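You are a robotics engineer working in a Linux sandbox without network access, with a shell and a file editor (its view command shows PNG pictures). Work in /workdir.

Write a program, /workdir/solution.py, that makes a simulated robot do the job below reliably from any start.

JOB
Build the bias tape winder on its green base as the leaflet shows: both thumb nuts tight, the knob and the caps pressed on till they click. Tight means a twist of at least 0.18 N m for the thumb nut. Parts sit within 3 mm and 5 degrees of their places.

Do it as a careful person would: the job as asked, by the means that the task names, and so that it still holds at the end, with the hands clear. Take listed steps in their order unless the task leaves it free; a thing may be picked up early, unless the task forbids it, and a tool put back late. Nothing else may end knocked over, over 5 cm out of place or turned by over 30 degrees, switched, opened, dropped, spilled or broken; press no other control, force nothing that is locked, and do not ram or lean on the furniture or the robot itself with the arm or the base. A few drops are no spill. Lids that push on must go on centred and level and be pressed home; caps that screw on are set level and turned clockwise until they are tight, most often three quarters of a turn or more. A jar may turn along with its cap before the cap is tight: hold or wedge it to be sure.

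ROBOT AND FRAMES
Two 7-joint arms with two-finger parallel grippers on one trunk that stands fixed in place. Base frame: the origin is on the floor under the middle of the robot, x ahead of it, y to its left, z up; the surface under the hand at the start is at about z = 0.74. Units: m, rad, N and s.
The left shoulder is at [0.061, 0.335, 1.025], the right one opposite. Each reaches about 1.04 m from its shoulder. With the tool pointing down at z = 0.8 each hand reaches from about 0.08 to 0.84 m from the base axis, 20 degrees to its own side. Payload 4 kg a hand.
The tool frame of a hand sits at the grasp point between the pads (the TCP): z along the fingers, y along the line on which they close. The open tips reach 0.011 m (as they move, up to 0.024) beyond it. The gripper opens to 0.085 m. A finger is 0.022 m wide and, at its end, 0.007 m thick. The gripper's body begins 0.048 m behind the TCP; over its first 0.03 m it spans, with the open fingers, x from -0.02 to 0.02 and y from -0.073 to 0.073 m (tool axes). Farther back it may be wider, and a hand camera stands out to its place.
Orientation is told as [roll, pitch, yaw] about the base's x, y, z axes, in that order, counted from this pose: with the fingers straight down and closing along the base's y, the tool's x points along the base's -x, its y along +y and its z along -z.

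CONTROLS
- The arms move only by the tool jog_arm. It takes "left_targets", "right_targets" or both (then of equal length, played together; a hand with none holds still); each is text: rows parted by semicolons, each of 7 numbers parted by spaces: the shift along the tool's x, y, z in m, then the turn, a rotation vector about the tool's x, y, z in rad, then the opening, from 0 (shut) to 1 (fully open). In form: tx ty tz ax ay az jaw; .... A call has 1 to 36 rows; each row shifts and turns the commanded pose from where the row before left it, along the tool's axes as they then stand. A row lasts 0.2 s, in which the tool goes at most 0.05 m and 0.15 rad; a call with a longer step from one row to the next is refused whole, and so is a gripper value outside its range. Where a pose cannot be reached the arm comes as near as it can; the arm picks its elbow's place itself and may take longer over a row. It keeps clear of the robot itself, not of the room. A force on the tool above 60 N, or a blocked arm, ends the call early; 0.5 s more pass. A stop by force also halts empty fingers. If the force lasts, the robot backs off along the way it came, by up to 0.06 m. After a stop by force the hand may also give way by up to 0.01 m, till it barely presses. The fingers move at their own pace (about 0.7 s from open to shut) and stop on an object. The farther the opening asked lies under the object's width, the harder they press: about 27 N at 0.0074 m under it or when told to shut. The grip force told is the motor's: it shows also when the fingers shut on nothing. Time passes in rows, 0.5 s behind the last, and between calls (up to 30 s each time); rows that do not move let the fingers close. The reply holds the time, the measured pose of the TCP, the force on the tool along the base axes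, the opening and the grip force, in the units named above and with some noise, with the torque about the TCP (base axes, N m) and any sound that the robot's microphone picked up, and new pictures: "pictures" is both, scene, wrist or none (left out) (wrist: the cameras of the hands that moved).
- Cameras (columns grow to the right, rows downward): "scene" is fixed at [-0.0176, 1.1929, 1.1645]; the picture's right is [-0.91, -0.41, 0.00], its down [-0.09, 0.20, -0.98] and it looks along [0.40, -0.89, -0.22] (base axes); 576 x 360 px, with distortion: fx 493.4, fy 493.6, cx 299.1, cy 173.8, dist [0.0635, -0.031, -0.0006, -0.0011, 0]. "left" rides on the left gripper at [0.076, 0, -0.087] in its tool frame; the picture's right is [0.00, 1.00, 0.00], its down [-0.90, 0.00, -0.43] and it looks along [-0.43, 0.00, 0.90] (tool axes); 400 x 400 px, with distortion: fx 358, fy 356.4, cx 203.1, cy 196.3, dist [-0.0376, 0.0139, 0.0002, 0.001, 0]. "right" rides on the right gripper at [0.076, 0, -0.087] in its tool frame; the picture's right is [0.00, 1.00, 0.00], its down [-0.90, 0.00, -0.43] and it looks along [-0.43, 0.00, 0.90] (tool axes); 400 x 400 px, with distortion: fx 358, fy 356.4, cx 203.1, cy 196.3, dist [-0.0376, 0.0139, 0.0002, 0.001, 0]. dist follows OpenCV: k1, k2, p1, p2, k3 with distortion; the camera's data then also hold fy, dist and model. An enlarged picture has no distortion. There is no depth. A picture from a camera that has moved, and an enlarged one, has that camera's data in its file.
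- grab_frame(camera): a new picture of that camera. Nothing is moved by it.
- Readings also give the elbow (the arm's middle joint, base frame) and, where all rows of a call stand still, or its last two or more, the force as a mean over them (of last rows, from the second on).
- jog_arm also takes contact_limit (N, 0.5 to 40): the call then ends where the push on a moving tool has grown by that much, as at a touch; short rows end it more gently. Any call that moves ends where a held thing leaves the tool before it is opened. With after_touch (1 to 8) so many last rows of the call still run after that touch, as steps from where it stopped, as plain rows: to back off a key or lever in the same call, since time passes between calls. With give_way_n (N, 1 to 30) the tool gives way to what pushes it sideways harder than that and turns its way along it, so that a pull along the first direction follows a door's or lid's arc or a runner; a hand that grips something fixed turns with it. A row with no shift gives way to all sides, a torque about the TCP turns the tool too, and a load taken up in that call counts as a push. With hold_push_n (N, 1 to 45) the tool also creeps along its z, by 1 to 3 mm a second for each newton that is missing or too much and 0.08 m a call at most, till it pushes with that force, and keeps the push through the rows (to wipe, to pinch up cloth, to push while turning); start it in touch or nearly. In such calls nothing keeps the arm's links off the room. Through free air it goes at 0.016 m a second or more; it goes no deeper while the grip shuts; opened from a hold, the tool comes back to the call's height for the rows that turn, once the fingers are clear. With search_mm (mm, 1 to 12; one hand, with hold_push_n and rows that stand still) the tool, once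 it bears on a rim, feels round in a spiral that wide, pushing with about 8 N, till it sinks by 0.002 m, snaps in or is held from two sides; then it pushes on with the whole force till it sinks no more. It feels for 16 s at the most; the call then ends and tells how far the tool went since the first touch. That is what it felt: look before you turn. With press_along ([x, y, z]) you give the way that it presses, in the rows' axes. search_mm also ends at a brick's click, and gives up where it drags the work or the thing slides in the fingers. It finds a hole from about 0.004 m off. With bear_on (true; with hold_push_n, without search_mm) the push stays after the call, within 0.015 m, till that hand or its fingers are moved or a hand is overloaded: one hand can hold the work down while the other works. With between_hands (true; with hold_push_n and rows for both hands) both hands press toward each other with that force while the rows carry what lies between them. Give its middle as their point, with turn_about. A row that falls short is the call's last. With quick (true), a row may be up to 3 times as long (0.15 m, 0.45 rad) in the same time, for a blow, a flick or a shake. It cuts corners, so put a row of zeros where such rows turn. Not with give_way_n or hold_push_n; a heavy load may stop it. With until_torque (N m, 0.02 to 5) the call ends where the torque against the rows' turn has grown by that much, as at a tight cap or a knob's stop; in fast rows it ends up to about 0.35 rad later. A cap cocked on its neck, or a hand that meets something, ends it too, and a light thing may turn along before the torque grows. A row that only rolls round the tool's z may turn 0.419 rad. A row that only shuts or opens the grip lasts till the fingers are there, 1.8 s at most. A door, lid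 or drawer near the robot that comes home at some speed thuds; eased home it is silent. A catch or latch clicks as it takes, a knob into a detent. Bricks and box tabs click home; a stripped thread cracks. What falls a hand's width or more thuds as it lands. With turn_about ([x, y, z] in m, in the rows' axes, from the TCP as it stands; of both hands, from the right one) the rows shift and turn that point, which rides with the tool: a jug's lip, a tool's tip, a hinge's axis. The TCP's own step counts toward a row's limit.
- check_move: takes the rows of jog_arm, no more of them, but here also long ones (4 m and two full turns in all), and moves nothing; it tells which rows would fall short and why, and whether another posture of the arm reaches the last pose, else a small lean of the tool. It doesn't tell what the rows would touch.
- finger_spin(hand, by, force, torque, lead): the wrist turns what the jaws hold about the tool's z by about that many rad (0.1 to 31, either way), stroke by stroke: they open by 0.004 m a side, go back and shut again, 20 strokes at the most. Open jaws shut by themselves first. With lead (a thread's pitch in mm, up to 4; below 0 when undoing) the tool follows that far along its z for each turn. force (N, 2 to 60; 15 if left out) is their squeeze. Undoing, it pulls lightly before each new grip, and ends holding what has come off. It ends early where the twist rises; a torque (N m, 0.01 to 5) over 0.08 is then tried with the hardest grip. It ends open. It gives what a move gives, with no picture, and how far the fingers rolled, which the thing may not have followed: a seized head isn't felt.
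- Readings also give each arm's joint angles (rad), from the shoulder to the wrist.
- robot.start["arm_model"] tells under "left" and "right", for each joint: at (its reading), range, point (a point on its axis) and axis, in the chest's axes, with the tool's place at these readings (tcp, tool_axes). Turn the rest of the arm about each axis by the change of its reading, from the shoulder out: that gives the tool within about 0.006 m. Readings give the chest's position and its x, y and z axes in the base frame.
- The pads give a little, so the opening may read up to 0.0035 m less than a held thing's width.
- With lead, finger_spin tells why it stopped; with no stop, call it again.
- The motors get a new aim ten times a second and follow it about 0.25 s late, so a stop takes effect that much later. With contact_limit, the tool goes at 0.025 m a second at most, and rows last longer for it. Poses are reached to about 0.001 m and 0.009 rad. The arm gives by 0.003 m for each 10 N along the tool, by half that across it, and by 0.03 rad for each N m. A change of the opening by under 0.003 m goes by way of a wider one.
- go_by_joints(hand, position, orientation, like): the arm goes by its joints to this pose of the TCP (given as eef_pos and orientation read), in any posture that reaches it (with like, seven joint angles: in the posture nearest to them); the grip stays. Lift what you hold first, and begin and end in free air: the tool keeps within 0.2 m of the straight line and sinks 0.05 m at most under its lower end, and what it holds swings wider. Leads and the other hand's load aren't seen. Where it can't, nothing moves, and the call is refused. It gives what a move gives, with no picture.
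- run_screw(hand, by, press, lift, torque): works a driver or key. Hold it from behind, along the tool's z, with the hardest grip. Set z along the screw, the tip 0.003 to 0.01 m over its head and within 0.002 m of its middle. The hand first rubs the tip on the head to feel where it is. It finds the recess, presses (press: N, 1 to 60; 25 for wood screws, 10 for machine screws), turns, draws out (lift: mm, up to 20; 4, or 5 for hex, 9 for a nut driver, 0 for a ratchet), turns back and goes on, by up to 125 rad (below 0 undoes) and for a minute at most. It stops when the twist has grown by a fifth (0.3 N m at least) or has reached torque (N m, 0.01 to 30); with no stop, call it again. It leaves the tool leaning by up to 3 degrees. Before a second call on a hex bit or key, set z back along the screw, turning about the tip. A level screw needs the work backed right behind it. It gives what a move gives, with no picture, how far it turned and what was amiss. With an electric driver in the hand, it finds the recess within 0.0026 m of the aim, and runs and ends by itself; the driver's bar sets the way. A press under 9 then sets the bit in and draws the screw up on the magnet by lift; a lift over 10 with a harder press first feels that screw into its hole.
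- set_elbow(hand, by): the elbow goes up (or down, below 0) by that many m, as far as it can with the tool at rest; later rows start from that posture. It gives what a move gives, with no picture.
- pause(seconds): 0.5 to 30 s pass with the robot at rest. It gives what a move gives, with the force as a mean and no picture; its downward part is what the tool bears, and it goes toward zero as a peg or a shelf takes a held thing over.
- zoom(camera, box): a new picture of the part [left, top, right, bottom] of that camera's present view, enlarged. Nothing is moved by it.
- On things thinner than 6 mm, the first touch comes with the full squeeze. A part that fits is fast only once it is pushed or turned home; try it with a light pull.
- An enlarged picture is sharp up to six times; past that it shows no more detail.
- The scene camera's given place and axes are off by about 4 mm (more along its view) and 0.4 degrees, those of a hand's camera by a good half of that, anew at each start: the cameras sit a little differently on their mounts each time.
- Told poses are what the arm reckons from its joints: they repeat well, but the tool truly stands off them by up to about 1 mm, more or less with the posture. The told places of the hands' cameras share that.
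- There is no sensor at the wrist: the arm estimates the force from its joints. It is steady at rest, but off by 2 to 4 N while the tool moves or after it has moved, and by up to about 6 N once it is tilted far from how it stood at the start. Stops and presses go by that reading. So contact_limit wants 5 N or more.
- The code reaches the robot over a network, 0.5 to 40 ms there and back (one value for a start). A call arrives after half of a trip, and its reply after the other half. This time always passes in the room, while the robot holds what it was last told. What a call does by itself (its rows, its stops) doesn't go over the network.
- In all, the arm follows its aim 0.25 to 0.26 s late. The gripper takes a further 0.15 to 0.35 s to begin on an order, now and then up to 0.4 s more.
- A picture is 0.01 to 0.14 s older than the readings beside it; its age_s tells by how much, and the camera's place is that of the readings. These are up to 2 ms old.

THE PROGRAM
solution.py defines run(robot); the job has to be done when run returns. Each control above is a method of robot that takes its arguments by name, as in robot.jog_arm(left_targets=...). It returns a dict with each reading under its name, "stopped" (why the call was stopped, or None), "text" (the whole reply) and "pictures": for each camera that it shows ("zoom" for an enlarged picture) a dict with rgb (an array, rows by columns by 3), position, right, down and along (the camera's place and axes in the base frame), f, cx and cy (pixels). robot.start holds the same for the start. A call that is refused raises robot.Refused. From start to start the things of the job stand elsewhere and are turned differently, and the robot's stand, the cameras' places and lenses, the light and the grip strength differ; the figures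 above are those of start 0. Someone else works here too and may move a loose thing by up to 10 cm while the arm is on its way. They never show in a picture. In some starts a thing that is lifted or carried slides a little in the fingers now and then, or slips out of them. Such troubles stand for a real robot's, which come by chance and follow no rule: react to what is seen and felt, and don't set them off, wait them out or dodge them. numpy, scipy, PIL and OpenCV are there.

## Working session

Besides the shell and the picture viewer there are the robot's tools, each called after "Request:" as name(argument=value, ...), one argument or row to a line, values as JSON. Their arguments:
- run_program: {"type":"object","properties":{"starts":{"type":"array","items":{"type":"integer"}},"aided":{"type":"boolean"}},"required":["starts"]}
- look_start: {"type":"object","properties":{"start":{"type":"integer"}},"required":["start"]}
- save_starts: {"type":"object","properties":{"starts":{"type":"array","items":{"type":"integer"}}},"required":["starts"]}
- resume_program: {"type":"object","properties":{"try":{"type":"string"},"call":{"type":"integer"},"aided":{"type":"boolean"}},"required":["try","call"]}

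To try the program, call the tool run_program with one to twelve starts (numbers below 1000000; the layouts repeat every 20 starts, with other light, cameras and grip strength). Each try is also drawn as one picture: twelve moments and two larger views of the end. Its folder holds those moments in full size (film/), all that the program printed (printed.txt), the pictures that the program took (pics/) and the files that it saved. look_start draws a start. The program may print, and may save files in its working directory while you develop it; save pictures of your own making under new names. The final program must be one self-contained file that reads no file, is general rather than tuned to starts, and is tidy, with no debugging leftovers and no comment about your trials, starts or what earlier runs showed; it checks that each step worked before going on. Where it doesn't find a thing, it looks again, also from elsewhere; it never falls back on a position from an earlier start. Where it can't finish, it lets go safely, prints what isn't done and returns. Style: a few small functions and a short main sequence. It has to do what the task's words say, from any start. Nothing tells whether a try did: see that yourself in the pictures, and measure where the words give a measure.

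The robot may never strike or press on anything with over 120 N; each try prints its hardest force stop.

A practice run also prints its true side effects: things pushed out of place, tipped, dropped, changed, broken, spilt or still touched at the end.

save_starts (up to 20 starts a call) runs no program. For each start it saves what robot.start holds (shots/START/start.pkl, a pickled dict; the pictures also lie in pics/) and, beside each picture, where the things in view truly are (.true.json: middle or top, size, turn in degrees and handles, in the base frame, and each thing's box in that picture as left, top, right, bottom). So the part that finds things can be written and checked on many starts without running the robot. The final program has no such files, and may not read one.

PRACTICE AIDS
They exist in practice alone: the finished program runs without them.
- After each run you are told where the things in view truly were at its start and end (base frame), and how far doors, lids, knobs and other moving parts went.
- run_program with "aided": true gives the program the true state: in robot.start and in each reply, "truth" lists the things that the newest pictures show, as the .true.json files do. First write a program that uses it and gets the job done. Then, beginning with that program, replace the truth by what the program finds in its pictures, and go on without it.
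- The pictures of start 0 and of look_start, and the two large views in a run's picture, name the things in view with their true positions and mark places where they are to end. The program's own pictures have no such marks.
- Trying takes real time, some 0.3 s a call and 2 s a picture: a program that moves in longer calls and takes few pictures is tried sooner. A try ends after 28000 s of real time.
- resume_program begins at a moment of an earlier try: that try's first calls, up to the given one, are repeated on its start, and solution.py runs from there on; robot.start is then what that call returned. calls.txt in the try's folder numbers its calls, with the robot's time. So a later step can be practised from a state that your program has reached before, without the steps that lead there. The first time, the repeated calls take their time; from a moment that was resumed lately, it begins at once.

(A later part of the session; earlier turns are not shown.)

Request:
run_program(
  starts=[2,3,12,14,15,16,17,18,19,22,25,29],
  aided=true,
)

```text
start 2: the program ran to its end; ended at 1187 s after 534 calls; force stops 0; side effects: none; picture: runs/018_start2/film.png
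truly, at the start (base frame, m): thrust collar middle [0.4, 0.09, 0.745], turned 52.0 degrees; thrust collar middle [0.478, 0.33, 0.745], turned -95.0 degrees; thrust collar middle [0.406, 0.453, 0.745], turned -145.0 degrees; large gear middle [0.613, 0.286, 0.762], turned -160.0 degrees; idler gear middle [0.827, 0.445, 0.751], turned 113.0 degrees; small gear middle [0.449, 0.396, 0.762], turned 11.0 degrees; bridge pillar middle [0.598, 0.43, 0.756], turned 59.0 degrees; bridge pillar middle [0.581, 0.366, 0.756], turned 87.0 degrees; bridge plate middle [0.709, 0.121, 0.744], turned -91.0 degrees; crank arm middle [0.403, 0.249, 0.756], turned 1.0 degrees; lower reel flange middle [0.401, -0.273, 0.748], turned -121.0 degrees; reel core middle [0.539, -0.326, 0.752], turned -95.0 degrees; upper reel flange middle [0.727, -0.193, 0.748], turned -1.0 degrees; guide roller middle [0.632, -0.3, 0.756], turned 52.0 degrees; thumb nut middle [0.447, -0.037, 0.748], turned 83.0 degrees; thumb nut middle [0.521, -0.18, 0.748], turned -165.0 degrees
truly, at the end (base frame, m): thrust collar middle [0.567, 0.133, 0.759], turned 62.0 degrees; thrust collar middle [0.567, 0.057, 0.759], turned -95.0 degrees; thrust collar middle [0.567, 0.005, 0.759], turned 175.0 degrees; large gear middle [0.567, 0.133, 0.786], turned 180.0 degrees; idler gear middle [0.567, 0.057, 0.775], turned 42.0 degrees; small gear middle [0.567, 0.005, 0.786], turned -1.0 degrees; bridge pillar middle [0.567, -0.077, 0.77], turned 16.0 degrees; bridge pillar middle [0.567, 0.208, 0.77], turned 70.0 degrees; bridge plate middle [0.567, 0.066, 0.791], turned -90.0 degrees; crank arm middle [0.568, 0.113, 0.813], turned -89.0 degrees; lower reel flange middle [0.567, 0.005, 0.805], turned -91.0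 degrees; reel core middle [0.567, 0.006, 0.813], turned -60.0 degrees; upper reel flange middle [0.567, 0.005, 0.834], turned 27.0 degrees; guide roller middle [0.523, -0.042, 0.81], turned 80.0 degrees; thumb nut middle [0.567, 0.208, 0.803], turned 79.0 degrees; thumb nut middle [0.567, -0.077, 0.803], turned -172.0 degrees
the cap is not where it was; looking for it
the winder is built

start 3: the program ran to its end; ended at 268 s after 119 calls; force stops 0; side effects: none; picture: runs/018_start3/film.png
truly, at the start (base frame, m): thrust collar middle [0.473, 0.428, 0.745], turned 169.0 degrees; thrust collar middle [0.382, 0.242, 0.745], turned -126.0 degrees; thrust collar middle [0.741, 0.422, 0.745], turned 162.0 degrees; large gear middle [0.538, 0.313, 0.762], turned -53.0 degrees; idler gear middle [0.684, 0.317, 0.751], turned -89.0 degrees; small gear middle [0.614, 0.466, 0.762], turned 39.0 degrees; bridge pillar middle [0.437, 0.181, 0.756], turned 80.0 degrees; bridge pillar middle [0.365, 0.337, 0.756], turned 95.0 degrees; bridge plate middle [0.688, 0.049, 0.744], turned -80.0 degrees; crank arm middle [0.391, -0.086, 0.756], turned -171.0 degrees; lower reel flange middle [0.431, -0.293, 0.748], turned -150.0 degrees; reel core middle [0.463, -0.185, 0.752], turned -53.0 degrees; upper reel flange middle [0.698, -0.197, 0.748], turned 169.0 degrees; guide roller middle [0.571, -0.233, 0.756], turned 178.0 degrees; thumb nut middle [0.369, 0.294, 0.748], turned 0.0 degrees; thumb nut middle [0.412, 0.033, 0.748], turned -139.0 degrees
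truly, at the end (base frame, m): thrust collar middle [0.517, 0.057, 0.759], turned 123.0 degrees; thrust collar middle [0.517, 0.133, 0.759], turned -139.0 degrees; thrust collar middle [0.551, 0.031, 0.759], turned 124.0 degrees; large gear middle [0.538, 0.313, 0.762], turned -53.0 degrees; idler gear middle [0.684, 0.317, 0.751], turned -89.0 degrees; small gear middle [0.614, 0.466, 0.762], turned 39.0 degrees; bridge pillar middle [0.437, 0.181, 0.756], turned 80.0 degrees; bridge pillar middle [0.365, 0.337, 0.756], turned 95.0 degrees; bridge plate middle [0.688, 0.049, 0.744], turned -80.0 degrees; crank arm middle [0.391, -0.086, 0.756], turned -171.0 degrees; lower reel flange middle [0.431, -0.293, 0.748], turned -150.0 degrees; reel core middle [0.463, -0.185, 0.752], turned -53.0 degrees; upper reel flange middle [0.698, -0.197, 0.748], turned 169.0 degrees; guide roller middle [0.571, -0.233, 0.756], turned 178.0 degrees; thumb nut middle [0.369, 0.294, 0.748], turned 0.0 degrees; thumb nut middle [0.412, 0.033, 0.748], turned -139.0 degrees
a part has slipped out of the left hand; looking for it
giving up: no hand can get at the thrust collar
not done: thrust collar, large gear, idler gear, small gear, bridge pillar, bridge pillar, bridge plate, thumb nut, thumb nut, guide roller, crank arm, lower reel flange, knob, reel core, upper reel flange, cap, cap

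start 12: the program ran to its end; ended at 1140 s after 508 calls; force stops 0; side effects: none; picture: runs/018_start12/film.png
truly, at the start (base frame, m): thrust collar middle [0.586, 0.396, 0.745], turned 1.0 degrees; thrust collar middle [0.679, 0.35, 0.745], turned 98.0 degrees; thrust collar middle [0.4, 0.275, 0.745], turned -142.0 degrees; large gear middle [0.596, 0.299, 0.762], turned -93.0 degrees; idler gear middle [0.399, 0.145, 0.751], turned 31.0 degrees; small gear middle [0.689, 0.432, 0.762], turned -2.0 degrees; bridge pillar middle [0.706, 0.225, 0.756], turned -31.0 degrees; bridge pillar middle [0.704, 0.097, 0.756], turned 165.0 degrees; bridge plate middle [0.652, 0.06, 0.744], turned -90.0 degrees; crank arm middle [0.588, 0.097, 0.756], turned 112.0 degrees; lower reel flange middle [0.553, -0.195, 0.748], turned 177.0 degrees; reel core middle [0.554, -0.348, 0.752], turned 143.0 degrees; upper reel flange middle [0.702, -0.2, 0.748], turned 27.0 degrees; guide roller middle [0.712, -0.006, 0.756], turned -145.0 degrees; thumb nut middle [0.393, 0.022, 0.748], turned -128.0 degrees; thumb nut middle [0.396, 0.327, 0.748], turned -52.0 degrees
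truly, at the end (base frame, m): thrust collar middle [0.517, 0.133, 0.759], turned -29.0 degrees; thrust collar middle [0.517, 0.057, 0.759], turned 98.0 degrees; thrust collar middle [0.517, 0.005, 0.759], turned -164.0 degrees; large gear middle [0.517, 0.133, 0.787], turned -90.0 degrees; idler gear middle [0.517, 0.057, 0.775], turned 25.0 degrees; small gear middle [0.517, 0.005, 0.786], turned -89.0 degrees; bridge pillar middle [0.517, 0.208, 0.77], turned 6.0 degrees; bridge pillar middle [0.517, -0.077, 0.77], turned 63.0 degrees; bridge plate middle [0.517, 0.065, 0.791], turned -90.0 degrees; crank arm middle [0.518, 0.114, 0.813], turned -89.0 degrees; lower reel flange middle [0.517, 0.005, 0.805], turned -179.0 degrees; reel core middle [0.518, 0.006, 0.813], turned -172.0 degrees; upper reel flange middle [0.517, 0.005, 0.834], turned 56.0 degrees; guide roller middle [0.473, -0.042, 0.81], turned -116.0 degrees; thumb nut middle [0.517, 0.208, 0.803], turned -139.0 degrees; thumb nut middle [0.517, -0.077, 0.803], turned -122.0 degrees
the idler gear is not where it was; looking for it
the winder is built

start 14: the program ran to its end; ended at 1140 s after 506 calls; force stops 0; side effects: none; picture: runs/018_start14/film.png
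truly, at the start (base frame, m): thrust collar middle [0.463, 0.232, 0.745], turned -38.0 degrees; thrust collar middle [0.456, -0.102, 0.745], turned 126.0 degrees; thrust collar middle [0.402, -0.072, 0.745], turned 95.0 degrees; large gear middle [0.585, 0.24, 0.762], turned -117.0 degrees; idler gear middle [0.724, 0.274, 0.751], turned -33.0 degrees; small gear middle [0.432, 0.365, 0.762], turned 103.0 degrees; bridge pillar middle [0.743, 0.113, 0.756], turned -41.0 degrees; bridge pillar middle [0.402, 0.036, 0.756], turned -105.0 degrees; bridge plate middle [0.687, -0.121, 0.744], turned -92.0 degrees; crank arm middle [0.446, 0.099, 0.756], turned -86.0 degrees; lower reel flange middle [0.481, -0.254, 0.748], turned -177.0 degrees; reel core middle [0.477, -0.419, 0.752], turned 18.0 degrees; upper reel flange middle [0.719, -0.388, 0.748], turned 25.0 degrees; guide roller middle [0.562, -0.257, 0.756], turned -69.0 degrees; thumb nut middle [0.728, 0.159, 0.748], turned 5.0 degrees; thumb nut middle [0.492, 0.372, 0.748], turned -112.0 degrees
truly, at the end (base frame, m): thrust collar middle [0.567, -0.095, 0.759], turned -79.0 degrees; large gear middle [0.567, 0.033, 0.787], turned -179.0 degrees; idler gear middle [0.567, -0.043, 0.775], turned -58.0 degrees; small gear middle [0.567, -0.095, 0.786], turned 91.0 degrees; bridge pillar middle [0.567, -0.177, 0.77], turned -41.0 degrees; bridge pillar middle [0.567, 0.108, 0.77], turned -105.0 degrees; bridge plate middle [0.567, -0.035, 0.791], turned -90.0 degrees; crank arm middle [0.568, 0.014, 0.813], turned -89.0 degrees; lower reel flange middle [0.567, -0.095, 0.805], turned -180.0 degrees; reel core middle [0.567, -0.095, 0.813], turned 64.0 degrees; upper reel flange middle [0.567, -0.095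, 0.834], turned 53.0 degrees; guide roller middle [0.523, -0.142, 0.81], turned -70.0 degrees; thumb nut middle [0.567, -0.177, 0.803], turned -57.0 degrees; thumb nut middle [0.567, 0.108, 0.803], turned -155.0 degrees; crank knob middle [0.568, -0.012, 0.827], turned -161.0 degrees; axle cap middle [0.567, 0.033, 0.819], turned -100.0 degrees
the reel core does not sit in the fingers as it should; putting it back
the winder is built

start 15: the program ran to its end; ended at 821 s after 353 calls; force stops 0; side effects: none; picture: runs/018_start15/film.png
truly, at the start (base frame, m): thrust collar middle [0.368, -0.012, 0.745], turned 93.0 degrees; thrust collar middle [0.434, 0.406, 0.745], turned -165.0 degrees; thrust collar middle [0.515, 0.42, 0.745], turned 129.0 degrees; large gear middle [0.425, 0.29, 0.762], turned -118.0 degrees; idler gear middle [0.551, 0.313, 0.751], turned 169.0 degrees; small gear middle [0.353, 0.091, 0.762], turned -66.0 degrees; bridge pillar middle [0.556, -0.004, 0.756], turned -119.0 degrees; bridge pillar middle [0.627, 0.32, 0.756], turned -34.0 degrees; bridge plate middle [0.619, 0.051, 0.744], turned -94.0 degrees; crank arm middle [0.471, -0.212, 0.756], turned 153.0 degrees; lower reel flange middle [0.351, -0.197, 0.748], turned -125.0 degrees; reel core middle [0.434, -0.332, 0.752], turned 12.0 degrees; upper reel flange middle [0.627, -0.187, 0.748], turned -93.0 degrees; guide roller middle [0.361, -0.343, 0.756], turned -142.0 degrees; thumb nut middle [0.307, 0.178, 0.748], turned 178.0 degrees; thumb nut middle [0.553, 0.223, 0.748], turned 76.0 degrees
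truly, at the end (base frame, m): thrust collar middle [0.467, 0.083, 0.759], turned 91.0 degrees; thrust collar middle [0.467, -0.045, 0.759], turned 85.0 degrees; thrust collar middle [0.467, 0.007, 0.759], turned 88.0 degrees; large gear middle [0.467, 0.083, 0.786], turned -180.0 degrees; idler gear middle [0.467, 0.007, 0.775], turned 122.0 degrees; small gear middle [0.467, -0.045, 0.787], turned -89.0 degrees; bridge pillar middle [0.467, -0.127, 0.77], turned 157.0 degrees; bridge pillar middle [0.467, 0.158, 0.77], turned -61.0 degrees; bridge plate middle [0.468, 0.015, 0.791], turned -90.0 degrees; crank arm middle [0.471, -0.212, 0.756], turned 153.0 degrees; lower reel flange middle [0.351, -0.197, 0.748], turned -125.0 degrees; reel core middle [0.434, -0.332, 0.752], turned 12.0 degrees; upper reel flange middle [0.627, -0.187, 0.748], turned -93.0 degrees; guide roller middle [0.361, -0.343, 0.756], turned -142.0 degrees; thumb nut middle [0.315, 0.126, 0.748], turned -172.0 degrees; thumb nut middle [0.467, 0.158, 0.803], turned 33.0 degrees
a part has slipped out of the left hand; looking for it
a part has slipped out of the right hand; looking for it
giving up: it found no way there; nothing moved
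not done: thumb nut, guide roller, crank arm, lower reel flange, knob, reel core, upper reel flange, cap, cap

start 16: the program ran to its end; ended at 1166 s after 523 calls; force stops 0; side effects: none; picture: runs/018_start16/film.png
truly, at the start (base frame, m): thrust collar middle [0.748, 0.376, 0.745], turned 124.0 degrees; thrust collar middle [0.744, 0.49, 0.745], turned -65.0 degrees; thrust collar middle [0.599, 0.331, 0.745], turned -27.0 degrees; large gear middle [0.553, 0.428, 0.762], turned -94.0 degrees; idler gear middle [0.828, 0.424, 0.751], turned 34.0 degrees; small gear middle [0.494, 0.336, 0.762], turned 92.0 degrees; bridge pillar middle [0.46, 0.476, 0.756], turned 17.0 degrees; bridge pillar middle [0.445, 0.526, 0.756], turned 172.0 degrees; bridge plate middle [0.711, 0.175, 0.744], turned -75.0 degrees; crank arm middle [0.415, 0.333, 0.756], turned -74.0 degrees; lower reel flange middle [0.469, -0.172, 0.748], turned 136.0 degrees; reel core middle [0.437, 0.047, 0.752], turned 84.0 degrees; upper reel flange middle [0.723, -0.102, 0.748], turned -90.0 degrees; guide roller middle [0.537, -0.303, 0.756], turned 61.0 degrees; thumb nut middle [0.45, 0.246, 0.748], turned 112.0 degrees; thumb nut middle [0.429, 0.113, 0.748], turned -158.0 degrees
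truly, at the end (base frame, m): thrust collar middle [0.567, 0.055, 0.759], turned 87.0 degrees; thrust collar middle [0.567, 0.107, 0.759], turned -120.0 degrees; thrust collar middle [0.567, 0.183, 0.759], turned -43.0 degrees; large gear middle [0.567, 0.183, 0.787], turned -89.0 degrees; idler gear middle [0.567, 0.107, 0.775], turned -41.0 degrees; small gear middle [0.567, 0.055, 0.786], turned 91.0 degrees; bridge pillar middle [0.567, 0.258, 0.77], turned -14.0 degrees; bridge pillar middle [0.567, -0.027, 0.77], turned 80.0 degrees; bridge plate middle [0.567, 0.115, 0.791], turned -90.0 degrees; crank arm middle [0.568, 0.164, 0.813], turned -89.0 degrees; lower reel flange middle [0.567, 0.055, 0.805], turned -179.0 degrees; reel core middle [0.567, 0.054, 0.813], turned 100.0 degrees; upper reel flange middle [0.567, 0.055, 0.834], turned -75.0 degrees; guide roller middle [0.523, 0.008, 0.81], turned 78.0 degrees; thumb nut middle [0.567, 0.258, 0.803], turned 96.0 degrees; thumb nut middle [0.567, -0.027, 0.803], turned -124.0 degrees
the fingers missed the thrust collar; looking for it
the winder is built

start 17: the program ran to its end; ended at 1183 s after 524 calls; force stops 0; side effects: none; picture: runs/018_start17/film.png
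truly, at the start (base frame, m): thrust collar middle [0.348, 0.288, 0.745], turned -135.0 degrees; thrust collar middle [0.536, 0.169, 0.745], turned 130.0 degrees; thrust collar middle [0.585, 0.221, 0.745], turned -154.0 degrees; large gear middle [0.45, 0.26, 0.762], turned -80.0 degrees; idler gear middle [0.682, 0.26, 0.751], turned -150.0 degrees; small gear middle [0.545, 0.296, 0.762], turned 10.0 degrees; bridge pillar middle [0.658, 0.08, 0.756], turned -89.0 degrees; bridge pillar middle [0.711, 0.391, 0.756], turned 68.0 degrees; bridge plate middle [0.585, -0.04, 0.744], turned -98.0 degrees; crank arm middle [0.345, 0.014, 0.756], turned 101.0 degrees; lower reel flange middle [0.347, -0.334, 0.748], turned -107.0 degrees; reel core middle [0.678, -0.342, 0.752], turned 71.0 degrees; upper reel flange middle [0.548, -0.297, 0.748], turned 0.0 degrees; guide roller middle [0.351, -0.163, 0.756], turned -27.0 degrees; thumb nut middle [0.315, 0.119, 0.748], turned 122.0 degrees; thumb nut middle [0.319, 0.184, 0.748], turned 91.0 degrees
truly, at the end (base frame, m): thrust collar middle [0.467, -0.095, 0.759], turned 141.0 degrees; thrust collar middle [0.467, 0.033, 0.759], turned 115.0 degrees; thrust collar middle [0.467, -0.043, 0.759], turned 172.0 degrees; large gear middle [0.467, 0.033, 0.787], turned -89.0 degrees; idler gear middle [0.467, -0.043, 0.775], turned -171.0 degrees; small gear middle [0.467, -0.095, 0.786], turned -1.0 degrees; bridge pillar middle [0.467, -0.177, 0.77], turned -76.0 degrees; bridge plate middle [0.467, -0.035, 0.791], turned -90.0 degrees; crank arm middle [0.467, 0.014, 0.813], turned -89.0 degrees; lower reel flange middle [0.467, -0.095, 0.805], turned -91.0 degrees; reel core middle [0.467, -0.095, 0.813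], turned 99.0 degrees; upper reel flange middle [0.467, -0.095, 0.834], turned 29.0 degrees; guide roller middle [0.423, -0.142, 0.81], turned -11.0 degrees; thumb nut middle [0.467, 0.108, 0.803], turned 97.0 degrees; thumb nut middle [0.467, -0.177, 0.803], turned -19.0 degrees; crank knob middle [0.468, -0.012, 0.827], turned 131.0 degrees
the fingers missed the idler gear; looking for it
the winder is built

start 18: the program ran to its end; ended at 1190 s after 523 calls; force stops 0; side effects: none; picture: runs/018_start18/film.png
truly, at the start (base frame, m): thrust collar middle [0.366, -0.072, 0.745], turned 162.0 degrees; thrust collar middle [0.475, 0.227, 0.745], turned -42.0 degrees; thrust collar middle [0.346, 0.194, 0.745], turned 74.0 degrees; large gear middle [0.511, 0.14, 0.762], turned 169.0 degrees; idler gear middle [0.698, 0.18, 0.751], turned 28.0 degrees; small gear middle [0.421, 0.248, 0.762], turned 77.0 degrees; bridge pillar middle [0.613, 0.175, 0.756], turned -45.0 degrees; bridge pillar middle [0.548, 0.308, 0.756], turned 168.0 degrees; bridge plate middle [0.636, -0.126, 0.744], turned -83.0 degrees; crank arm middle [0.332, -0.306, 0.756], turned 121.0 degrees; lower reel flange middle [0.394, -0.508, 0.748], turned 53.0 degrees; reel core middle [0.429, -0.298, 0.752], turned 167.0 degrees; upper reel flange middle [0.561, -0.407, 0.748], turned -35.0 degrees; guide roller middle [0.656, -0.513, 0.756], turned 49.0 degrees; thumb nut middle [0.413, 0.075, 0.748], turned 36.0 degrees; thumb nut middle [0.428, -0.075, 0.748], turned 161.0 degrees
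truly, at the end (base frame, m): thrust collar middle [0.517, -0.093, 0.759], turned 162.0 degrees; thrust collar middle [0.517, -0.145, 0.759], turned -70.0 degrees; thrust collar middle [0.517, -0.017, 0.759], turned 45.0 degrees; large gear middle [0.517, -0.017, 0.787], turned -180.0 degrees; idler gear middle [0.517, -0.093, 0.775], turned -7.0 degrees; small gear middle [0.517, -0.145, 0.786], turned -1.0 degrees; bridge pillar middle [0.517, 0.058, 0.77], turned -64.0 degrees; bridge pillar middle [0.517, -0.227, 0.77], turned 80.0 degrees; bridge plate middle [0.517, -0.085, 0.791], turned -90.0 degrees; crank arm middle [0.517, -0.036, 0.813], turned -90.0 degrees; lower reel flange middle [0.517, -0.145, 0.805], turned 89.0 degrees; reel core middle [0.517, -0.145, 0.813], turned 174.0 degrees; upper reel flange middle [0.517, -0.145, 0.834], turned -6.0 degrees; guide roller middle [0.473, -0.192, 0.81], turned -24.0 degrees; thumb nut middle [0.517, -0.227, 0.803], turned 36.0 degrees; thumb nut middle [0.517, 0.058, 0.803], turned 138.0 degrees
the fingers met something at the guide roller; looking for it
the reel core is not where it was; looking for it
the winder is built

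start 19: the program ran to its end; ended at 1065 s after 466 calls; force stops 0; side effects: none; picture: runs/018_start19/film.png
truly, at the start (base frame, m): thrust collar middle [0.725, 0.227, 0.745], turned 176.0 degrees; thrust collar middle [0.497, 0.185, 0.745], turned 103.0 degrees; thrust collar middle [0.378, 0.367, 0.745], turned -53.0 degrees; large gear middle [0.411, 0.211, 0.762], turned 90.0 degrees; idler gear middle [0.306, 0.28, 0.751], turned 94.0 degrees; small gear middle [0.615, 0.273, 0.762], turned 93.0 degrees; bridge pillar middle [0.372, 0.065, 0.756], turned 64.0 degrees; bridge pillar middle [0.53, 0.267, 0.756], turned 119.0 degrees; bridge plate middle [0.601, 0.015, 0.744], turned -110.0 degrees; crank arm middle [0.353, -0.004, 0.756], turned -139.0 degrees; lower reel flange middle [0.423, -0.287, 0.748], turned -78.0 degrees; reel core middle [0.383, -0.421, 0.752], turned 32.0 degrees; upper reel flange middle [0.626, -0.32, 0.748], turned -100.0 degrees; guide roller middle [0.331, -0.107, 0.756], turned 38.0 degrees; thumb nut middle [0.503, 0.321, 0.748], turned -101.0 degrees; thumb nut middle [0.315, 0.146, 0.748], turned 64.0 degrees
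truly, at the end (base frame, m): thrust collar middle [0.467, -0.043, 0.759], turned 147.0 degrees; thrust collar middle [0.467, 0.033, 0.759], turned 87.0 degrees; thrust collar middle [0.467, -0.095, 0.759], turned -97.0 degrees; large gear middle [0.467, 0.033, 0.787], turned 91.0 degrees; idler gear middle [0.467, -0.043, 0.775], turned 58.0 degrees; small gear middle [0.467, -0.095, 0.786], turned 89.0 degrees; bridge pillar middle [0.467, -0.177, 0.77], turned -28.0 degrees; bridge pillar middle [0.467, 0.108, 0.77], turned 103.0 degrees; bridge plate middle [0.467, -0.034, 0.791], turned -90.0 degrees; crank arm middle [0.467, 0.014, 0.813], turned -90.0 degrees; lower reel flange middle [0.467, -0.095, 0.805], turned -91.0 degrees; reel core middle [0.467, -0.094, 0.813], turned 79.0 degrees; upper reel flange middle [0.467, -0.095, 0.834], turned -71.0 degrees; guide roller middle [0.423, -0.142, 0.81], turned 23.0 degrees; thumb nut middle [0.467, 0.108, 0.803], turned -161.0 degrees; thumb nut middle [0.467, -0.177, 0.803], turned -4.0 degrees
the winder is built

start 22: the program ran to its end; ended at 1134 s after 499 calls; force stops 0; side effects: none; picture: runs/018_start22/film.png
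truly, at the start (base frame, m): thrust collar middle [0.4, 0.09, 0.745], turned 52.0 degrees; thrust collar middle [0.478, 0.33, 0.745], turned -95.0 degrees; thrust collar middle [0.406, 0.453, 0.745], turned -145.0 degrees; large gear middle [0.613, 0.286, 0.762], turned -160.0 degrees; idler gear middle [0.827, 0.445, 0.751], turned 113.0 degrees; small gear middle [0.449, 0.396, 0.762], turned 11.0 degrees; bridge pillar middle [0.598, 0.43, 0.756], turned 59.0 degrees; bridge pillar middle [0.581, 0.366, 0.756], turned 87.0 degrees; bridge plate middle [0.709, 0.121, 0.744], turned -91.0 degrees; crank arm middle [0.403, 0.249, 0.756], turned 1.0 degrees; lower reel flange middle [0.401, -0.273, 0.748], turned -121.0 degrees; reel core middle [0.539, -0.326, 0.752], turned -95.0 degrees; upper reel flange middle [0.727, -0.193, 0.748], turned -1.0 degrees; guide roller middle [0.632, -0.3, 0.756], turned 52.0 degrees; thumb nut middle [0.447, -0.037, 0.748], turned 83.0 degrees; thumb nut middle [0.521, -0.18, 0.748], turned -165.0 degrees
truly, at the end (base frame, m): thrust collar middle [0.567, 0.133, 0.759], turned 67.0 degrees; thrust collar middle [0.567, 0.057, 0.759], turned -94.0 degrees; thrust collar middle [0.567, 0.005, 0.759], turned 161.0 degrees; large gear middle [0.567, 0.133, 0.786], turned -179.0 degrees; idler gear middle [0.567, 0.057, 0.775], turned 39.0 degrees; small gear middle [0.567, 0.005, 0.786], turned 4.0 degrees; bridge pillar middle [0.567, 0.208, 0.77], turned 37.0 degrees; bridge pillar middle [0.567, -0.077, 0.77], turned 44.0 degrees; bridge plate middle [0.567, 0.065, 0.791], turned -90.0 degrees; crank arm middle [0.567, 0.114, 0.813], turned -89.0 degrees; guide roller middle [0.523, -0.042, 0.81], turned 80.0 degrees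; thumb nut middle [0.567, 0.208, 0.803], turned 99.0 degrees; axle cap middle [0.567, 0.133, 0.82], turned 90.0 degrees; red tape gun middle [0.591, 0.631, 0.769], turned 10.0 degrees
the thrust collar is not where it was; looking for it
the winder is built

start 25: the program ran to its end; ended at 643 s after 296 calls; force stops 0; side effects: none; picture: runs/018_start25/film.png
truly, at the start (base frame, m): thrust collar middle [0.26, 0.012, 0.745], turned 104.0 degrees; thrust collar middle [0.231, 0.128, 0.745], turned 88.0 degrees; thrust collar middle [0.276, -0.064, 0.745], turned 85.0 degrees; large gear middle [0.367, 0.143, 0.762], turned -105.0 degrees; idler gear middle [0.51, 0.155, 0.751], turned -138.0 degrees; small gear middle [0.626, 0.22, 0.762], turned 161.0 degrees; bridge pillar middle [0.286, 0.104, 0.756], turned 86.0 degrees; bridge pillar middle [0.398, 0.303, 0.756], turned -156.0 degrees; bridge plate middle [0.608, -0.035, 0.744], turned -89.0 degrees; crank arm middle [0.259, -0.144, 0.756], turned -80.0 degrees; lower reel flange middle [0.476, -0.493, 0.748], turned 150.0 degrees; reel core middle [0.465, -0.327, 0.752], turned 162.0 degrees; upper reel flange middle [0.338, -0.336, 0.748], turned 180.0 degrees; guide roller middle [0.31, -0.192, 0.756], turned 25.0 degrees; thumb nut middle [0.332, -0.054, 0.748], turned -98.0 degrees; thumb nut middle [0.518, -0.062, 0.748], turned 151.0 degrees
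truly, at the end (base frame, m): large gear middle [0.417, -0.017, 0.786], turned -92.0 degrees; idler gear middle [0.417, -0.093, 0.775], turned -169.0 degrees; small gear middle [0.417, -0.145, 0.786], turned 84.0 degrees; bridge pillar middle [0.417, 0.058, 0.77], turned 76.0 degrees; bridge pillar middle [0.417, -0.227, 0.77], turned 161.0 degrees; bridge plate middle [0.489, -0.088, 0.752], turned -90.0 degrees; crank arm middle [0.259, -0.144, 0.756], turned -80.0 degrees; lower reel flange middle [0.476, -0.493, 0.748], turned 150.0 degrees; reel core middle [0.465, -0.327, 0.752], turned 162.0 degrees; upper reel flange middle [0.338, -0.336, 0.748], turned 180.0 degrees; guide roller middle [0.31, -0.192, 0.756], turned 25.0 degrees; thumb nut middle [0.332, -0.054, 0.748], turned -98.0 degrees; thumb nut middle [0.519, -0.062, 0.748], turned 151.0 degrees; crank knob middle [0.494, -0.389, 0.759], turned -88.0 degrees; axle cap middle [0.536, -0.189, 0.748], turned -120.0 degrees; axle cap middle [0.522, -0.113, 0.748], turned 161.0 degrees
a part has slipped out of the left hand; looking for it
the bridge plate does not sit in the fingers as it should; putting it back
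a part has slipped out of the right hand; looking for it
giving up: no hand can get at the bridge plate
not done: bridge plate, thumb nut, thumb nut, guide roller, crank arm, lower reel flange, knob, reel core, upper reel flange, cap, cap

start 29: the program ran to its end; ended at 1099 s after 496 calls; force stops 0; side effects: none; picture: runs/018_start29/film.png
truly, at the start (base frame, m): thrust collar middle [0.713, 0.406, 0.745], turned 82.0 degrees; thrust collar middle [0.561, 0.369, 0.745], turned 136.0 degrees; thrust collar middle [0.467, 0.39, 0.745], turned 155.0 degrees; large gear middle [0.441, 0.278, 0.762], turned -77.0 degrees; idler gear middle [0.58, 0.275, 0.751], turned 54.0 degrees; small gear middle [0.395, 0.402, 0.762], turned 138.0 degrees; bridge pillar middle [0.312, 0.101, 0.756], turned 3.0 degrees; bridge pillar middle [0.467, 0.438, 0.756], turned 16.0 degrees; bridge plate middle [0.653, 0.013, 0.744], turned -99.0 degrees; crank arm middle [0.371, 0.011, 0.756], turned 115.0 degrees; lower reel flange middle [0.488, -0.227, 0.748], turned -102.0 degrees; reel core middle [0.468, -0.347, 0.752], turned -14.0 degrees; upper reel flange middle [0.672, -0.361, 0.748], turned 33.0 degrees; guide roller middle [0.702, -0.247, 0.756], turned -63.0 degrees; thumb nut middle [0.337, 0.291, 0.748], turned -28.0 degrees; thumb nut middle [0.359, 0.124, 0.748], turned -92.0 degrees
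truly, at the end (base frame, m): thrust collar middle [0.467, 0.007, 0.759], turned 42.0 degrees; thrust collar middle [0.467, 0.083, 0.759], turned 106.0 degrees; thrust collar middle [0.467, -0.045, 0.759], turned 131.0 degrees; large gear middle [0.467, 0.083, 0.786], turned -90.0 degrees; idler gear middle [0.467, 0.007, 0.775], turned 24.0 degrees; small gear middle [0.467, -0.045, 0.786], turned 91.0 degrees; bridge pillar middle [0.467, 0.158, 0.77], turned -6.0 degrees; bridge plate middle [0.467, 0.016, 0.791], turned -90.0 degrees; crank arm middle [0.468, 0.064, 0.813], turned -89.0 degrees; lower reel flange middle [0.467, -0.044, 0.805], turned -89.0 degrees; reel core middle [0.467, -0.044, 0.813], turned 23.0 degrees; upper reel flange middle [0.467, -0.045, 0.834], turned 79.0 degrees; guide roller middle [0.423, -0.092, 0.81], turned -34.0 degrees; thumb nut middle [0.467, 0.158, 0.803], turned -137.0 degrees; crank knob middle [0.468, 0.038, 0.827], turned 55.0 degrees; axle cap middle [0.467, 0.083, 0.82], turned 85.0 degrees
the winder is built
```

```bash
cd /workdir; grep -H NUTTEST runs/018_start*/trace.txt | cut -c10-16,42-; grep -H "crack" runs/018_start*/trace.txt | cut -c1-250; F='s/; the commanded pose.*//; s/ T \[[^]]*\]//'; echo; echo "### 3"; grep -B4 -A12 "!! a part" runs/018_start3/trace.txt | sed "$F" | cut -c1-200; echo "### 15"; grep -B3 -A16 "!! a part" runs/018_start15/trace.txt | sed "$F"| cut -c1-200; echo "### 25"; awk '/===== 8/,0' runs/018_start25/trace.txt | sed "$F"| cut -c1-200
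```

```text
start12TTEST [-137.0, (18.9, -137.0), (36.9, -138.0), (36.8, -139.0)]
start12TTEST [-121.0, (16.3, -121.0), (34.6, -121.0), (36.7, -122.0)]
start14TTEST [-53.0, (18.9, -54.0), (39.5, -56.0), (41.9, -57.0)]
start14TTEST [-154.0, (20.0, -154.0), (40.3, -155.0), (42.2, -155.0)]
start15TTEST [34.0, (9.6, 34.0), (21.9, 34.0), (30.1, 33.0)]
start16TTEST [-124.0, (19.2, -124.0), (35.4, -124.0), (37.5, -124.0)]
start16TTEST [99.0, (21.2, 99.0), (35.3, 97.0), (37.2, 96.0)]
start17TTEST [-19.0, (13.2, -19.0), (25.6, -19.0), (31.1, -19.0)]
start17TTEST [98.0, (12.2, 98.0), (24.0, 97.0), (30.9, 97.0)]
start18TTEST [143.0, (15.8, 143.0), (31.2, 142.0), (38.3, 138.0)]
start18TTEST [37.0, (14.3, 37.0), (30.0, 37.0), (37.3, 36.0)]
start19TTEST [-3.0, (12.3, -3.0), (27.0, -3.0), (28.6, -4.0)]
start19TTEST [-160.0, (15.0, -160.0), (28.7, -161.0), (28.8, -161.0)]
start2/TEST [-171.0, (10.5, -171.0), (21.5, -171.0), (20.7, -172.0)]
start2/TEST [79.0, (10.8, 79.0), (21.2, 79.0), (20.7, 79.0)]
start22TTEST [-173.0, (21.5, -173.0), (42.2, -177.0), (43.5, -178.0)]
start22TTEST [103.0, (17.6, 103.0), (43.6, 100.0), (44.1, 99.0)]
start29TTEST [-95.0, (21.4, -95.0), (38.1, -95.0), (40.1, -95.0)]
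start29TTEST [-136.0, (22.0, -136.0), (39.3, -137.0), (39.8, -137.0)]

### 3
  75  171.0   state
  75  171.0   plan left 1.14 leans [0. 0.] drop 30 at [740.8 422.8 740.   -0.    0.    0.2] to [60.1  0.   0.   0.   0.  45. ]
  79  180.2   fit 19 inspect l agr 0.88 d [-0.5 -0.1  0.   0.  -0.  -0.2] err [-0.1  0.3  0. ] tilt 0
  82  190.9   > jog_arm {} z 895.0 F [0.1, -0.1, -1.2] gap 9.60 0.00 heard: thud | stopped in row 28 (left hand): the held thing left the tool
  82  190.9 !! a part has slipped out of the left hand; looking for it
  95  212.0   locate 20 thrust collar from [516.   5. 759.] at [518.  10. 778.] tilt 91 agr [0.02 0.05 0.72] err [-32.6 -20.9  19. ] tilt 0
 110  245.6   locate 24 thrust collar from [553.  35. 745.] at [552.  32. 760.] tilt 170 agr [0.74 0.69 0.74] err [0.6 0.7 0.9] tilt 0
 110  245.6   state
 110  245.6 !! giving up: no hand can get at the thrust collar
 110  245.6 !! not done: thrust collar, large gear, idler gear, small gear, bridge pillar, bridge pillar, bridge plate, thumb nut, thumb nut, guide roller, crank arm, lower reel flange, knob, reel cor
### 15
  75  171.0   plan left 0.59 leans [0. 0.] drop 30 at [434.9 407.  740.   -0.    0.    0.7] to [60.1  0.   0.   0.   0.  30. ]
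  79  178.8   fit 19 inspect l agr 0.74 d [-0.2  0.2  0.  -0.  -0.  -0. ] err [ 0.5  0.1 -0. ] tilt 0
  82  186.0   > jog_arm {} z 816.3 F [-0.5, 0.8, 1.5] gap 9.60 0.00 stopped in row 9 (left hand): the held thing left the tool
  82  186.0 !! a part has slipped out of the left hand; looking for it
  96  205.7   locate 20 thrust collar from [487. 309. 759.] at [459. 297. 741.] tilt 46 agr [0.13 0.21 0.28] err [ 15.  -93.   -4.4] tilt 0
 111  238.4   locate 24 thrust collar from [445. 391. 745.] at [444. 390. 746.] tilt 0 agr [0.73 0.8  0.86] err [ 0.2 -0.2  0.9] tilt 0
 111  238.4   state
 111  238.4   plan left 0.57 leans [0. 0.] drop 30 at [444.2 389.8 740.9  -0.    0.   -2.8] to [60.1  0.   0.   0.   0.  30. ]
 115  251.6   fit 27 inspect l agr 0.74 d [ 0.1  0.2  0.   0.  -0.   0.3] err [-0.1  0.3  0.9] tilt 0
 119  262.6   fit 28 check_hold l agr 0.61 d [-0.4  0.3  0.3 -0.   0.2  0.1] err [-0.3  0.8  1.2] tilt 0
 122  273.4   sunk short -1.03 F [-3.6, 0.2, 3.1] gap 19.90 26.40
 125  276.2   fit 29 inspect l agr 0.64 d [-0.  -0.2  0.7  0.1 -0.   0.3] err [-0.2  0.4  0.7] tilt 0
 125  276.2 mounted thrust collar [60.2 -0.2  0.7 -0.1  0.  30. ]
 125  276.2 ===== 3 large gear real 639
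 125  276.2   state
 125  276.2   plan left 0.18 leans [0. 0.] drop 0 at [425.4 290.3 740.   -0.   -0.   23.6] to [-67.8   0.   10.    0.    0.   90. ]
 129  283.2   fit 30 inspect l agr 0.49 d [-0.1 -0.3  0.   0.  -0.  -0.1] err [-0.4  1.   0.5] tilt 0
 129  283.2   state
 129  283.2   plan left 0.21 leans [0. 0.] drop 0 at [425.5 289.2 740.   -0.    0.   62. ] to [-67.8   0.   10.    0.    0.   90. ]
 133  289.9   fit 31 inspect l agr 0.58 d [-0.1  0.3 -0.  -0.   0.   0. ] err [0.1 1.3 0.5] tilt 0
--
 278  628.7   plan right 1.11 leans [0. 0.] drop 0 at [308.4 178.2 740.    0.   -0.    3.2] to [142.2   0.   41.    0.    0.   60. ]
 284  645.4   fit 58 inspect r agr 0.59 d [ 0.1 -0.3 -0.   0.  -0.   0.8] err [ 0.3  0.1 -0. ] tilt 0
 287  652.1   > jog_arm {} z 816.1 F [1.4, -1.6, 0.1] gap 17.50 0.00 stopped in row 8 (right hand): the held thing left the tool
 287  652.1 !! a part has slipped out of the right hand; looking for it
 303  679.8   locate 59 thumb nut from [378.  99. 762.] at [417.  73. 733.] tilt 69 agr [0.82 0.   0.  ] err [102.  -53.  -14.9] tilt 180
 318  721.9   locate 63 thumb nut from [316. 126. 748.] at [316. 126. 750.] tilt 180 agr [0.7  0.73 0.8 ] err [ 0.6 -0.1  2. ] tilt 180
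 318  721.9   state
 318  721.9   DETOUR right 8.90 leans [0.74 0.83] drop 2 at [ 315.6  125.9  758.  -180.    -0.     1.1] to [-244.4 -109.3   -0.3  -90.    30.   135. ]
 323  769.1   > jog_arm {} z 935.4 F [-1.2, 0.9, -0.7] gap 38.40 0.10 right hand out of reach, approached as far as the arm can: row 12 (row 12: the arm would meet the other arm; short by 0.01 m and 0
 324  769.1   REFUSED go_by_joints it found no way there; nothing moved
 324  769.1 !! giving up: it found no way there; nothing moved
 324  769.1 !! not done: thumb nut, guide roller, crank arm, lower reel flange, knob, reel core, upper reel flange, cap, cap
 334  790.7   sunk short 0.39 F [-2.3, 2.5, 2.1] gap 39.10 0.00
 346  809.7 NUTTEST [34.0, (9.6, 34.0), (21.9, 34.0), (30.1, 33.0)]
### 25
 189  408.7 ===== 8 bridge plate real 802
 189  408.7   state
 189  408.7   plan left 0.17 leans [0. 0.] drop 0 at [608.7 -35.3 740.    0.    0.  -88.7] to [ 0.  0. 33.  0.  0.  0.]
 193  414.6   fit 43 inspect l agr 0.81 d [ 0.  -0.   0.  -0.   0.   0.1] err [ 0.6 -0.7  0. ] tilt 0
 196  421.7   > jog_arm {} z 816.1 F [-0.5, -1.7, 1.1] gap 27.50 0.20 stopped in row 9 (left hand): the held thing left the tool
 196  421.7 !! a part has slipped out of the left hand; looking for it
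 212  446.5   locate 44 bridge plate from [509. -69. 758.] at [485. -66. 752.] tilt 1 agr [0.13 0.2  0.15] err [-103.5  -23.3    7.8] tilt 0
 227  483.3   locate 48 bridge plate from [589. -43. 744.] at [589. -43. 745.] tilt 0 agr [0.84 0.8  0.77] err [0.1 0.  1.2] tilt 0
 227  483.3   state
 227  483.3   plan right 0.11 leans [0. 0.] drop 0 at [589.1 -43.1 741.2   0.    0.  -89.5] to [ 0.  0. 33.  0.  0.  0.]
 231  499.3   fit 51 inspect r agr 0.38 d [ 0.1 -0.2 -0.   0.   0.  -0.1] err [-69.2   0.3   1. ] tilt 0
 235  507.9   fit 52 check_hold r agr 0.23 d [-0.5  0.1 -0.7  0.   0.3  0.2] err [-70.5   0.2   0.6] tilt 0
 235  507.9 !! the bridge plate does not sit in the fingers as it should; putting it back
 237  514.8   sunk short -0.16 F [-0.9, 0.6, 0.6] gap 38.10 27.40
 251  536.8   locate 53 bridge plate from [590. -44. 745.] at [590. -46. 744.] tilt 0 agr [0.24 0.36 0.36] err [-0.5 68.1  0.4] tilt 0
 266  573.1   locate 57 bridge plate from [ 590. -113.  744.] at [ 590. -114.  745.] tilt 0 agr [0.81 0.77 0.82] err [0.  0.4 1.2] tilt 0
 266  573.1   state
 266  573.1   plan right 0.11 leans [0. 0.] drop 0 at [ 590.  -113.7  741.2    0.     0.   -89.5] to [ 0.  0. 33.  0.  0.  0.]
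 270  587.5   fit 60 inspect r agr 0.84 d [ 0.1  0.  -0.  -0.   0.  -0.1] err [-0.3  0.1  1.2] tilt 0
 273  595.3   > jog_arm {} z 886.8 F [-1.7, 0.9, 1.2] gap 28.40 0.10 stopped in row 13 (right hand): the held thing left the tool
 273  595.3 !! a part has slipped out of the right hand; looking for it
 287  616.6   locate 61 bridge plate from [465. -85. 759.] at [489. -87. 753.] tilt 27 agr [0.77 0.76 0.83] err [0.2 0.6 0.8] tilt 27
 287  616.6   state
 287  616.6 !! giving up: no hand can get at the bridge plate
 287  616.6 !! not done: bridge plate, thumb nut, thumb nut, guide roller, crank arm, lower reel flange, knob, reel core, upper reel flange, cap, cap
```

```bash
cd /workdir && F='s/; the commanded pose.*//; s/ T \[[^]]*\]//'; for s in 14 16 17 18; do echo "### $s"; grep -B4 -A9 -E "!! the (reel core does|fingers)" runs/018_start$s/trace.txt | sed "$F" | cut -c1-200; done
```

```text
### 14
 351  839.3   state
 351  839.3   plan right 0.27 leans [0. 0.] drop 0 at [ 476.6 -419.   740.    -0.     0.    -2.1] to [ 60.1   0.   46.5   0.    0.  120. ]
 355  846.0   fit 67 inspect r agr 0.59 d [ 0.6 -0.1 -0.   0.  -0.   0.4] err [ 1.  -0.2  0.5] tilt 0
 359  855.9   fit 68 check_hold r agr 0.09 d [ 0.6 -0.5  5.7  0.   1.5  0.1] err [-289.8 -238.1  134.1] tilt 0
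 359  855.9 !! the reel core does not sit in the fingers as it should; putting it back
 361  864.0   sunk short -0.54 F [0.7, -0.8, -2.8] gap 38.90 0.20
 375  885.4   locate 69 reel core from [ 476. -419.  753.] at [ 475. -447.  803.] tilt 108 agr [0.04 0.16 0.06] err [-52.8  21.4  51.2] tilt 0
 390  921.4   locate 73 reel core from [ 527. -469.  753.] at [ 528. -469.  754.] tilt 0 agr [0.7  0.71 0.65] err [ 0.2 -0.7  1.7] tilt 0
 390  921.4   state
 390  921.4   plan right 0.25 leans [0. 0.] drop 0 at [ 528.2 -468.7  741.2    0.    -0.     0.6] to [ 60.1   0.   46.5   0.    0.  135. ]
 394  937.8   fit 76 inspect r agr 0.68 d [ 0.4 -0.   0.   0.  -0.  -0.2] err [-0.2  0.9  1.7] tilt 0
 398  948.3   fit 77 check_hold r agr 0.64 d [ 0.3 -0.2 -0.4  0.  -0.3  0.1] err [0.1 0.4 0.9] tilt 0
 400  956.7   sunk short 1.27 F [1.2, -2.5, 3.0] gap 40.30 7.00
 403  959.5   fit 78 inspect r agr 0.69 d [-0.5  0.   0.7 -0.  -0.1  1.6] err [ 0.9 -0.1  1.7] tilt 0
### 16
  89  206.3   fit 21 inspect l agr 0.66 d [-0.1 -0.2  1.2 -0.   0.   0.2] err [-2.4  0.8  4.8] tilt 0
  89  206.3   state
  89  206.3   plan right 2.59 leans [0.4 0.4] drop 27 at [568.   53.8 759.2  -0.   -0.  -29.9] to [60.1  0.   0.   0.   0.  60. ]
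  95  220.3   fit 22 inspect r agr 0.59 d [ 0.7  0.1 -0.3  0.1  0.   0.1] err [-2.1  0.4  6.5] tilt 0
  97  224.9 !! the fingers missed the thrust collar; looking for it
 113  252.7   locate 23 thrust collar from [569.  51. 764.] at [567.  55. 760.] tilt 0 agr [0.73 0.65 0.6 ] err [ 0.3 -0.4  1.3] tilt 0
 113  252.7 mounted thrust collar [60.2  0.1  1.3 -0.   0.  88.9]
 113  252.7 ===== 3 large gear real 567
 113  252.7   state
 113  252.7   plan left 0.11 leans [0. 0.] drop 0 at [553.1 428.  740.   -0.   -0.  -16.9] to [-67.8   0.   10.    0.    0.   90. ]
 117  267.9   fit 26 inspect l agr 0.52 d [ 0.1 -0.3 -0.   0.  -0.   0. ] err [-0.4  0.4  0.5] tilt 0
 117  267.9   state
 117  267.9   plan left 0.10 leans [0. 0.] drop 0 at [553.2 427.6 740.   -0.   -0.   -4.1] to [-67.8   0.   10.    0.    0.   90. ]
 121  274.8   fit 27 inspect l agr 0.59 d [ 0.2  0.2  0.   0.   0.  -0. ] err [0.2 0.7 0.5] tilt 0
### 17
 103  235.7   state
 107  241.8   fit 25 inspect l agr 0.68 d [-0.3  0.2  0.  -0.  -0.  -0. ] err [-0.5  1.1  1.3] tilt 0
 107  241.8   plan left 0.11 leans [0. 0.] drop 0 at [682.1 259.5 740.   -0.   -0.    5.3] to [ 8.1  0.  10.   0.   0.  57. ]
 111  251.2   fit 26 inspect l agr 0.74 d [ 0.1  0.2  0.   0.  -0.  -0. ] err [-0.3  0.5 -0. ] tilt 0
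 113  256.1 !! the fingers missed the idler gear; looking for it
 127  276.7   locate 27 idler gear from [682. 259. 751.] at [691. 247. 819.] tilt 36 agr [0.02 0.03 0.03] err [48.9 76.7 67.9] tilt 0
 142  311.6   locate 31 idler gear from [642. 169. 751.] at [642. 169. 752.] tilt 0 agr [0.6  0.6  0.71] err [ 0.2 -1.   0.6] tilt 0
 142  311.6   state
 146  329.9   fit 34 inspect l agr 0.62 d [-0.2 -0.2 -0.   0.  -0.   0. ] err [0.3 0.8 1.3] tilt 0
 146  329.9   plan left 0.11 leans [0. 0.] drop 0 at [ 642.2  169.   740.6    0.     0.  -174.6] to [   8.1    0.    10.     0.     0.  -106.6]
 150  340.1   fit 35 inspect l agr 0.69 d [ 0.5  0.  -0.  -0.   0.  -0.3] err [-1.1  0.4  0.6] tilt 0
 154  349.6   fit 36 check_hold l agr 0.56 d [ 0.6  0.2 -0.8 -0.  -0.1  0.3] err [0.4 0.5 0.2] tilt 0
 156  356.7   sunk short 0.49 F [0.9, 0.7, -0.9] gap 23.60 27.10
 159  359.6   fit 37 inspect l agr 0.58 d [-0.2 -0.3  0.6  0.  -0.2  0.7] err [-0.5 -0.   0.6] tilt 0
### 18
 285  719.1   state
 285  719.1   plan right 0.33 leans [0. 0.] drop 0 at [ 654.9 -513.1  740.     0.    -0.    -1.8] to [107.1 -44.   41.    0.    0.   90. ]
 289  728.0   fit 54 inspect r agr 0.80 d [-0.  -0.3 -0.  -0.   0.  -0.3] err [ 1.1 -0.2 -0. ] tilt 0
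 290  730.3   > jog_arm {'contact_limit': 9} z 790.4 F [-1.4, 2.5, -0.9] gap 28.90 0.10 stopped in row 8 (right hand): CONTACT
 290  730.3 !! the fingers met something at the guide roller; looking for it
 304  751.7   locate 55 guide roller from [ 655. -513.  756.] at [ 655. -513.  757.] tilt 0 agr [0.84 0.86 0.82] err [-1.3  0.3  0.7] tilt 0
 304  751.7   state
 304  751.7   plan right 0.42 leans [0. 0.] drop 0 at [ 654.7 -512.7  740.7    0.    -0.    -1.1] to [107.1 -44.   41.    0.    0.   15. ]
 308  765.6   fit 58 inspect r agr 0.80 d [-0.1 -0.3  0.   0.  -0.  -0.2] err [-0.3 -1.   0.7] tilt 0
 312  775.8   fit 59 check_hold r agr 0.60 d [ 0.2  0.1 -0.3 -0.  -0.3 -0. ] err [0.7 0.1 0.3] tilt 1
 314  782.8   sunk short -0.34 F [-2.1, 2.2, 3.1] gap 18.10 33.10
 317  785.6   fit 60 inspect r agr 0.66 d [ 0.1  0.2 -0.2  0.1 -0.  -1.1] err [0.3 0.5 0.8] tilt 0
 317  785.6 mounted guide roller [107.3 -43.4  40.8  -0.   -0.   13.9]
 317  785.6 ===== 12 crank arm real 1203
```

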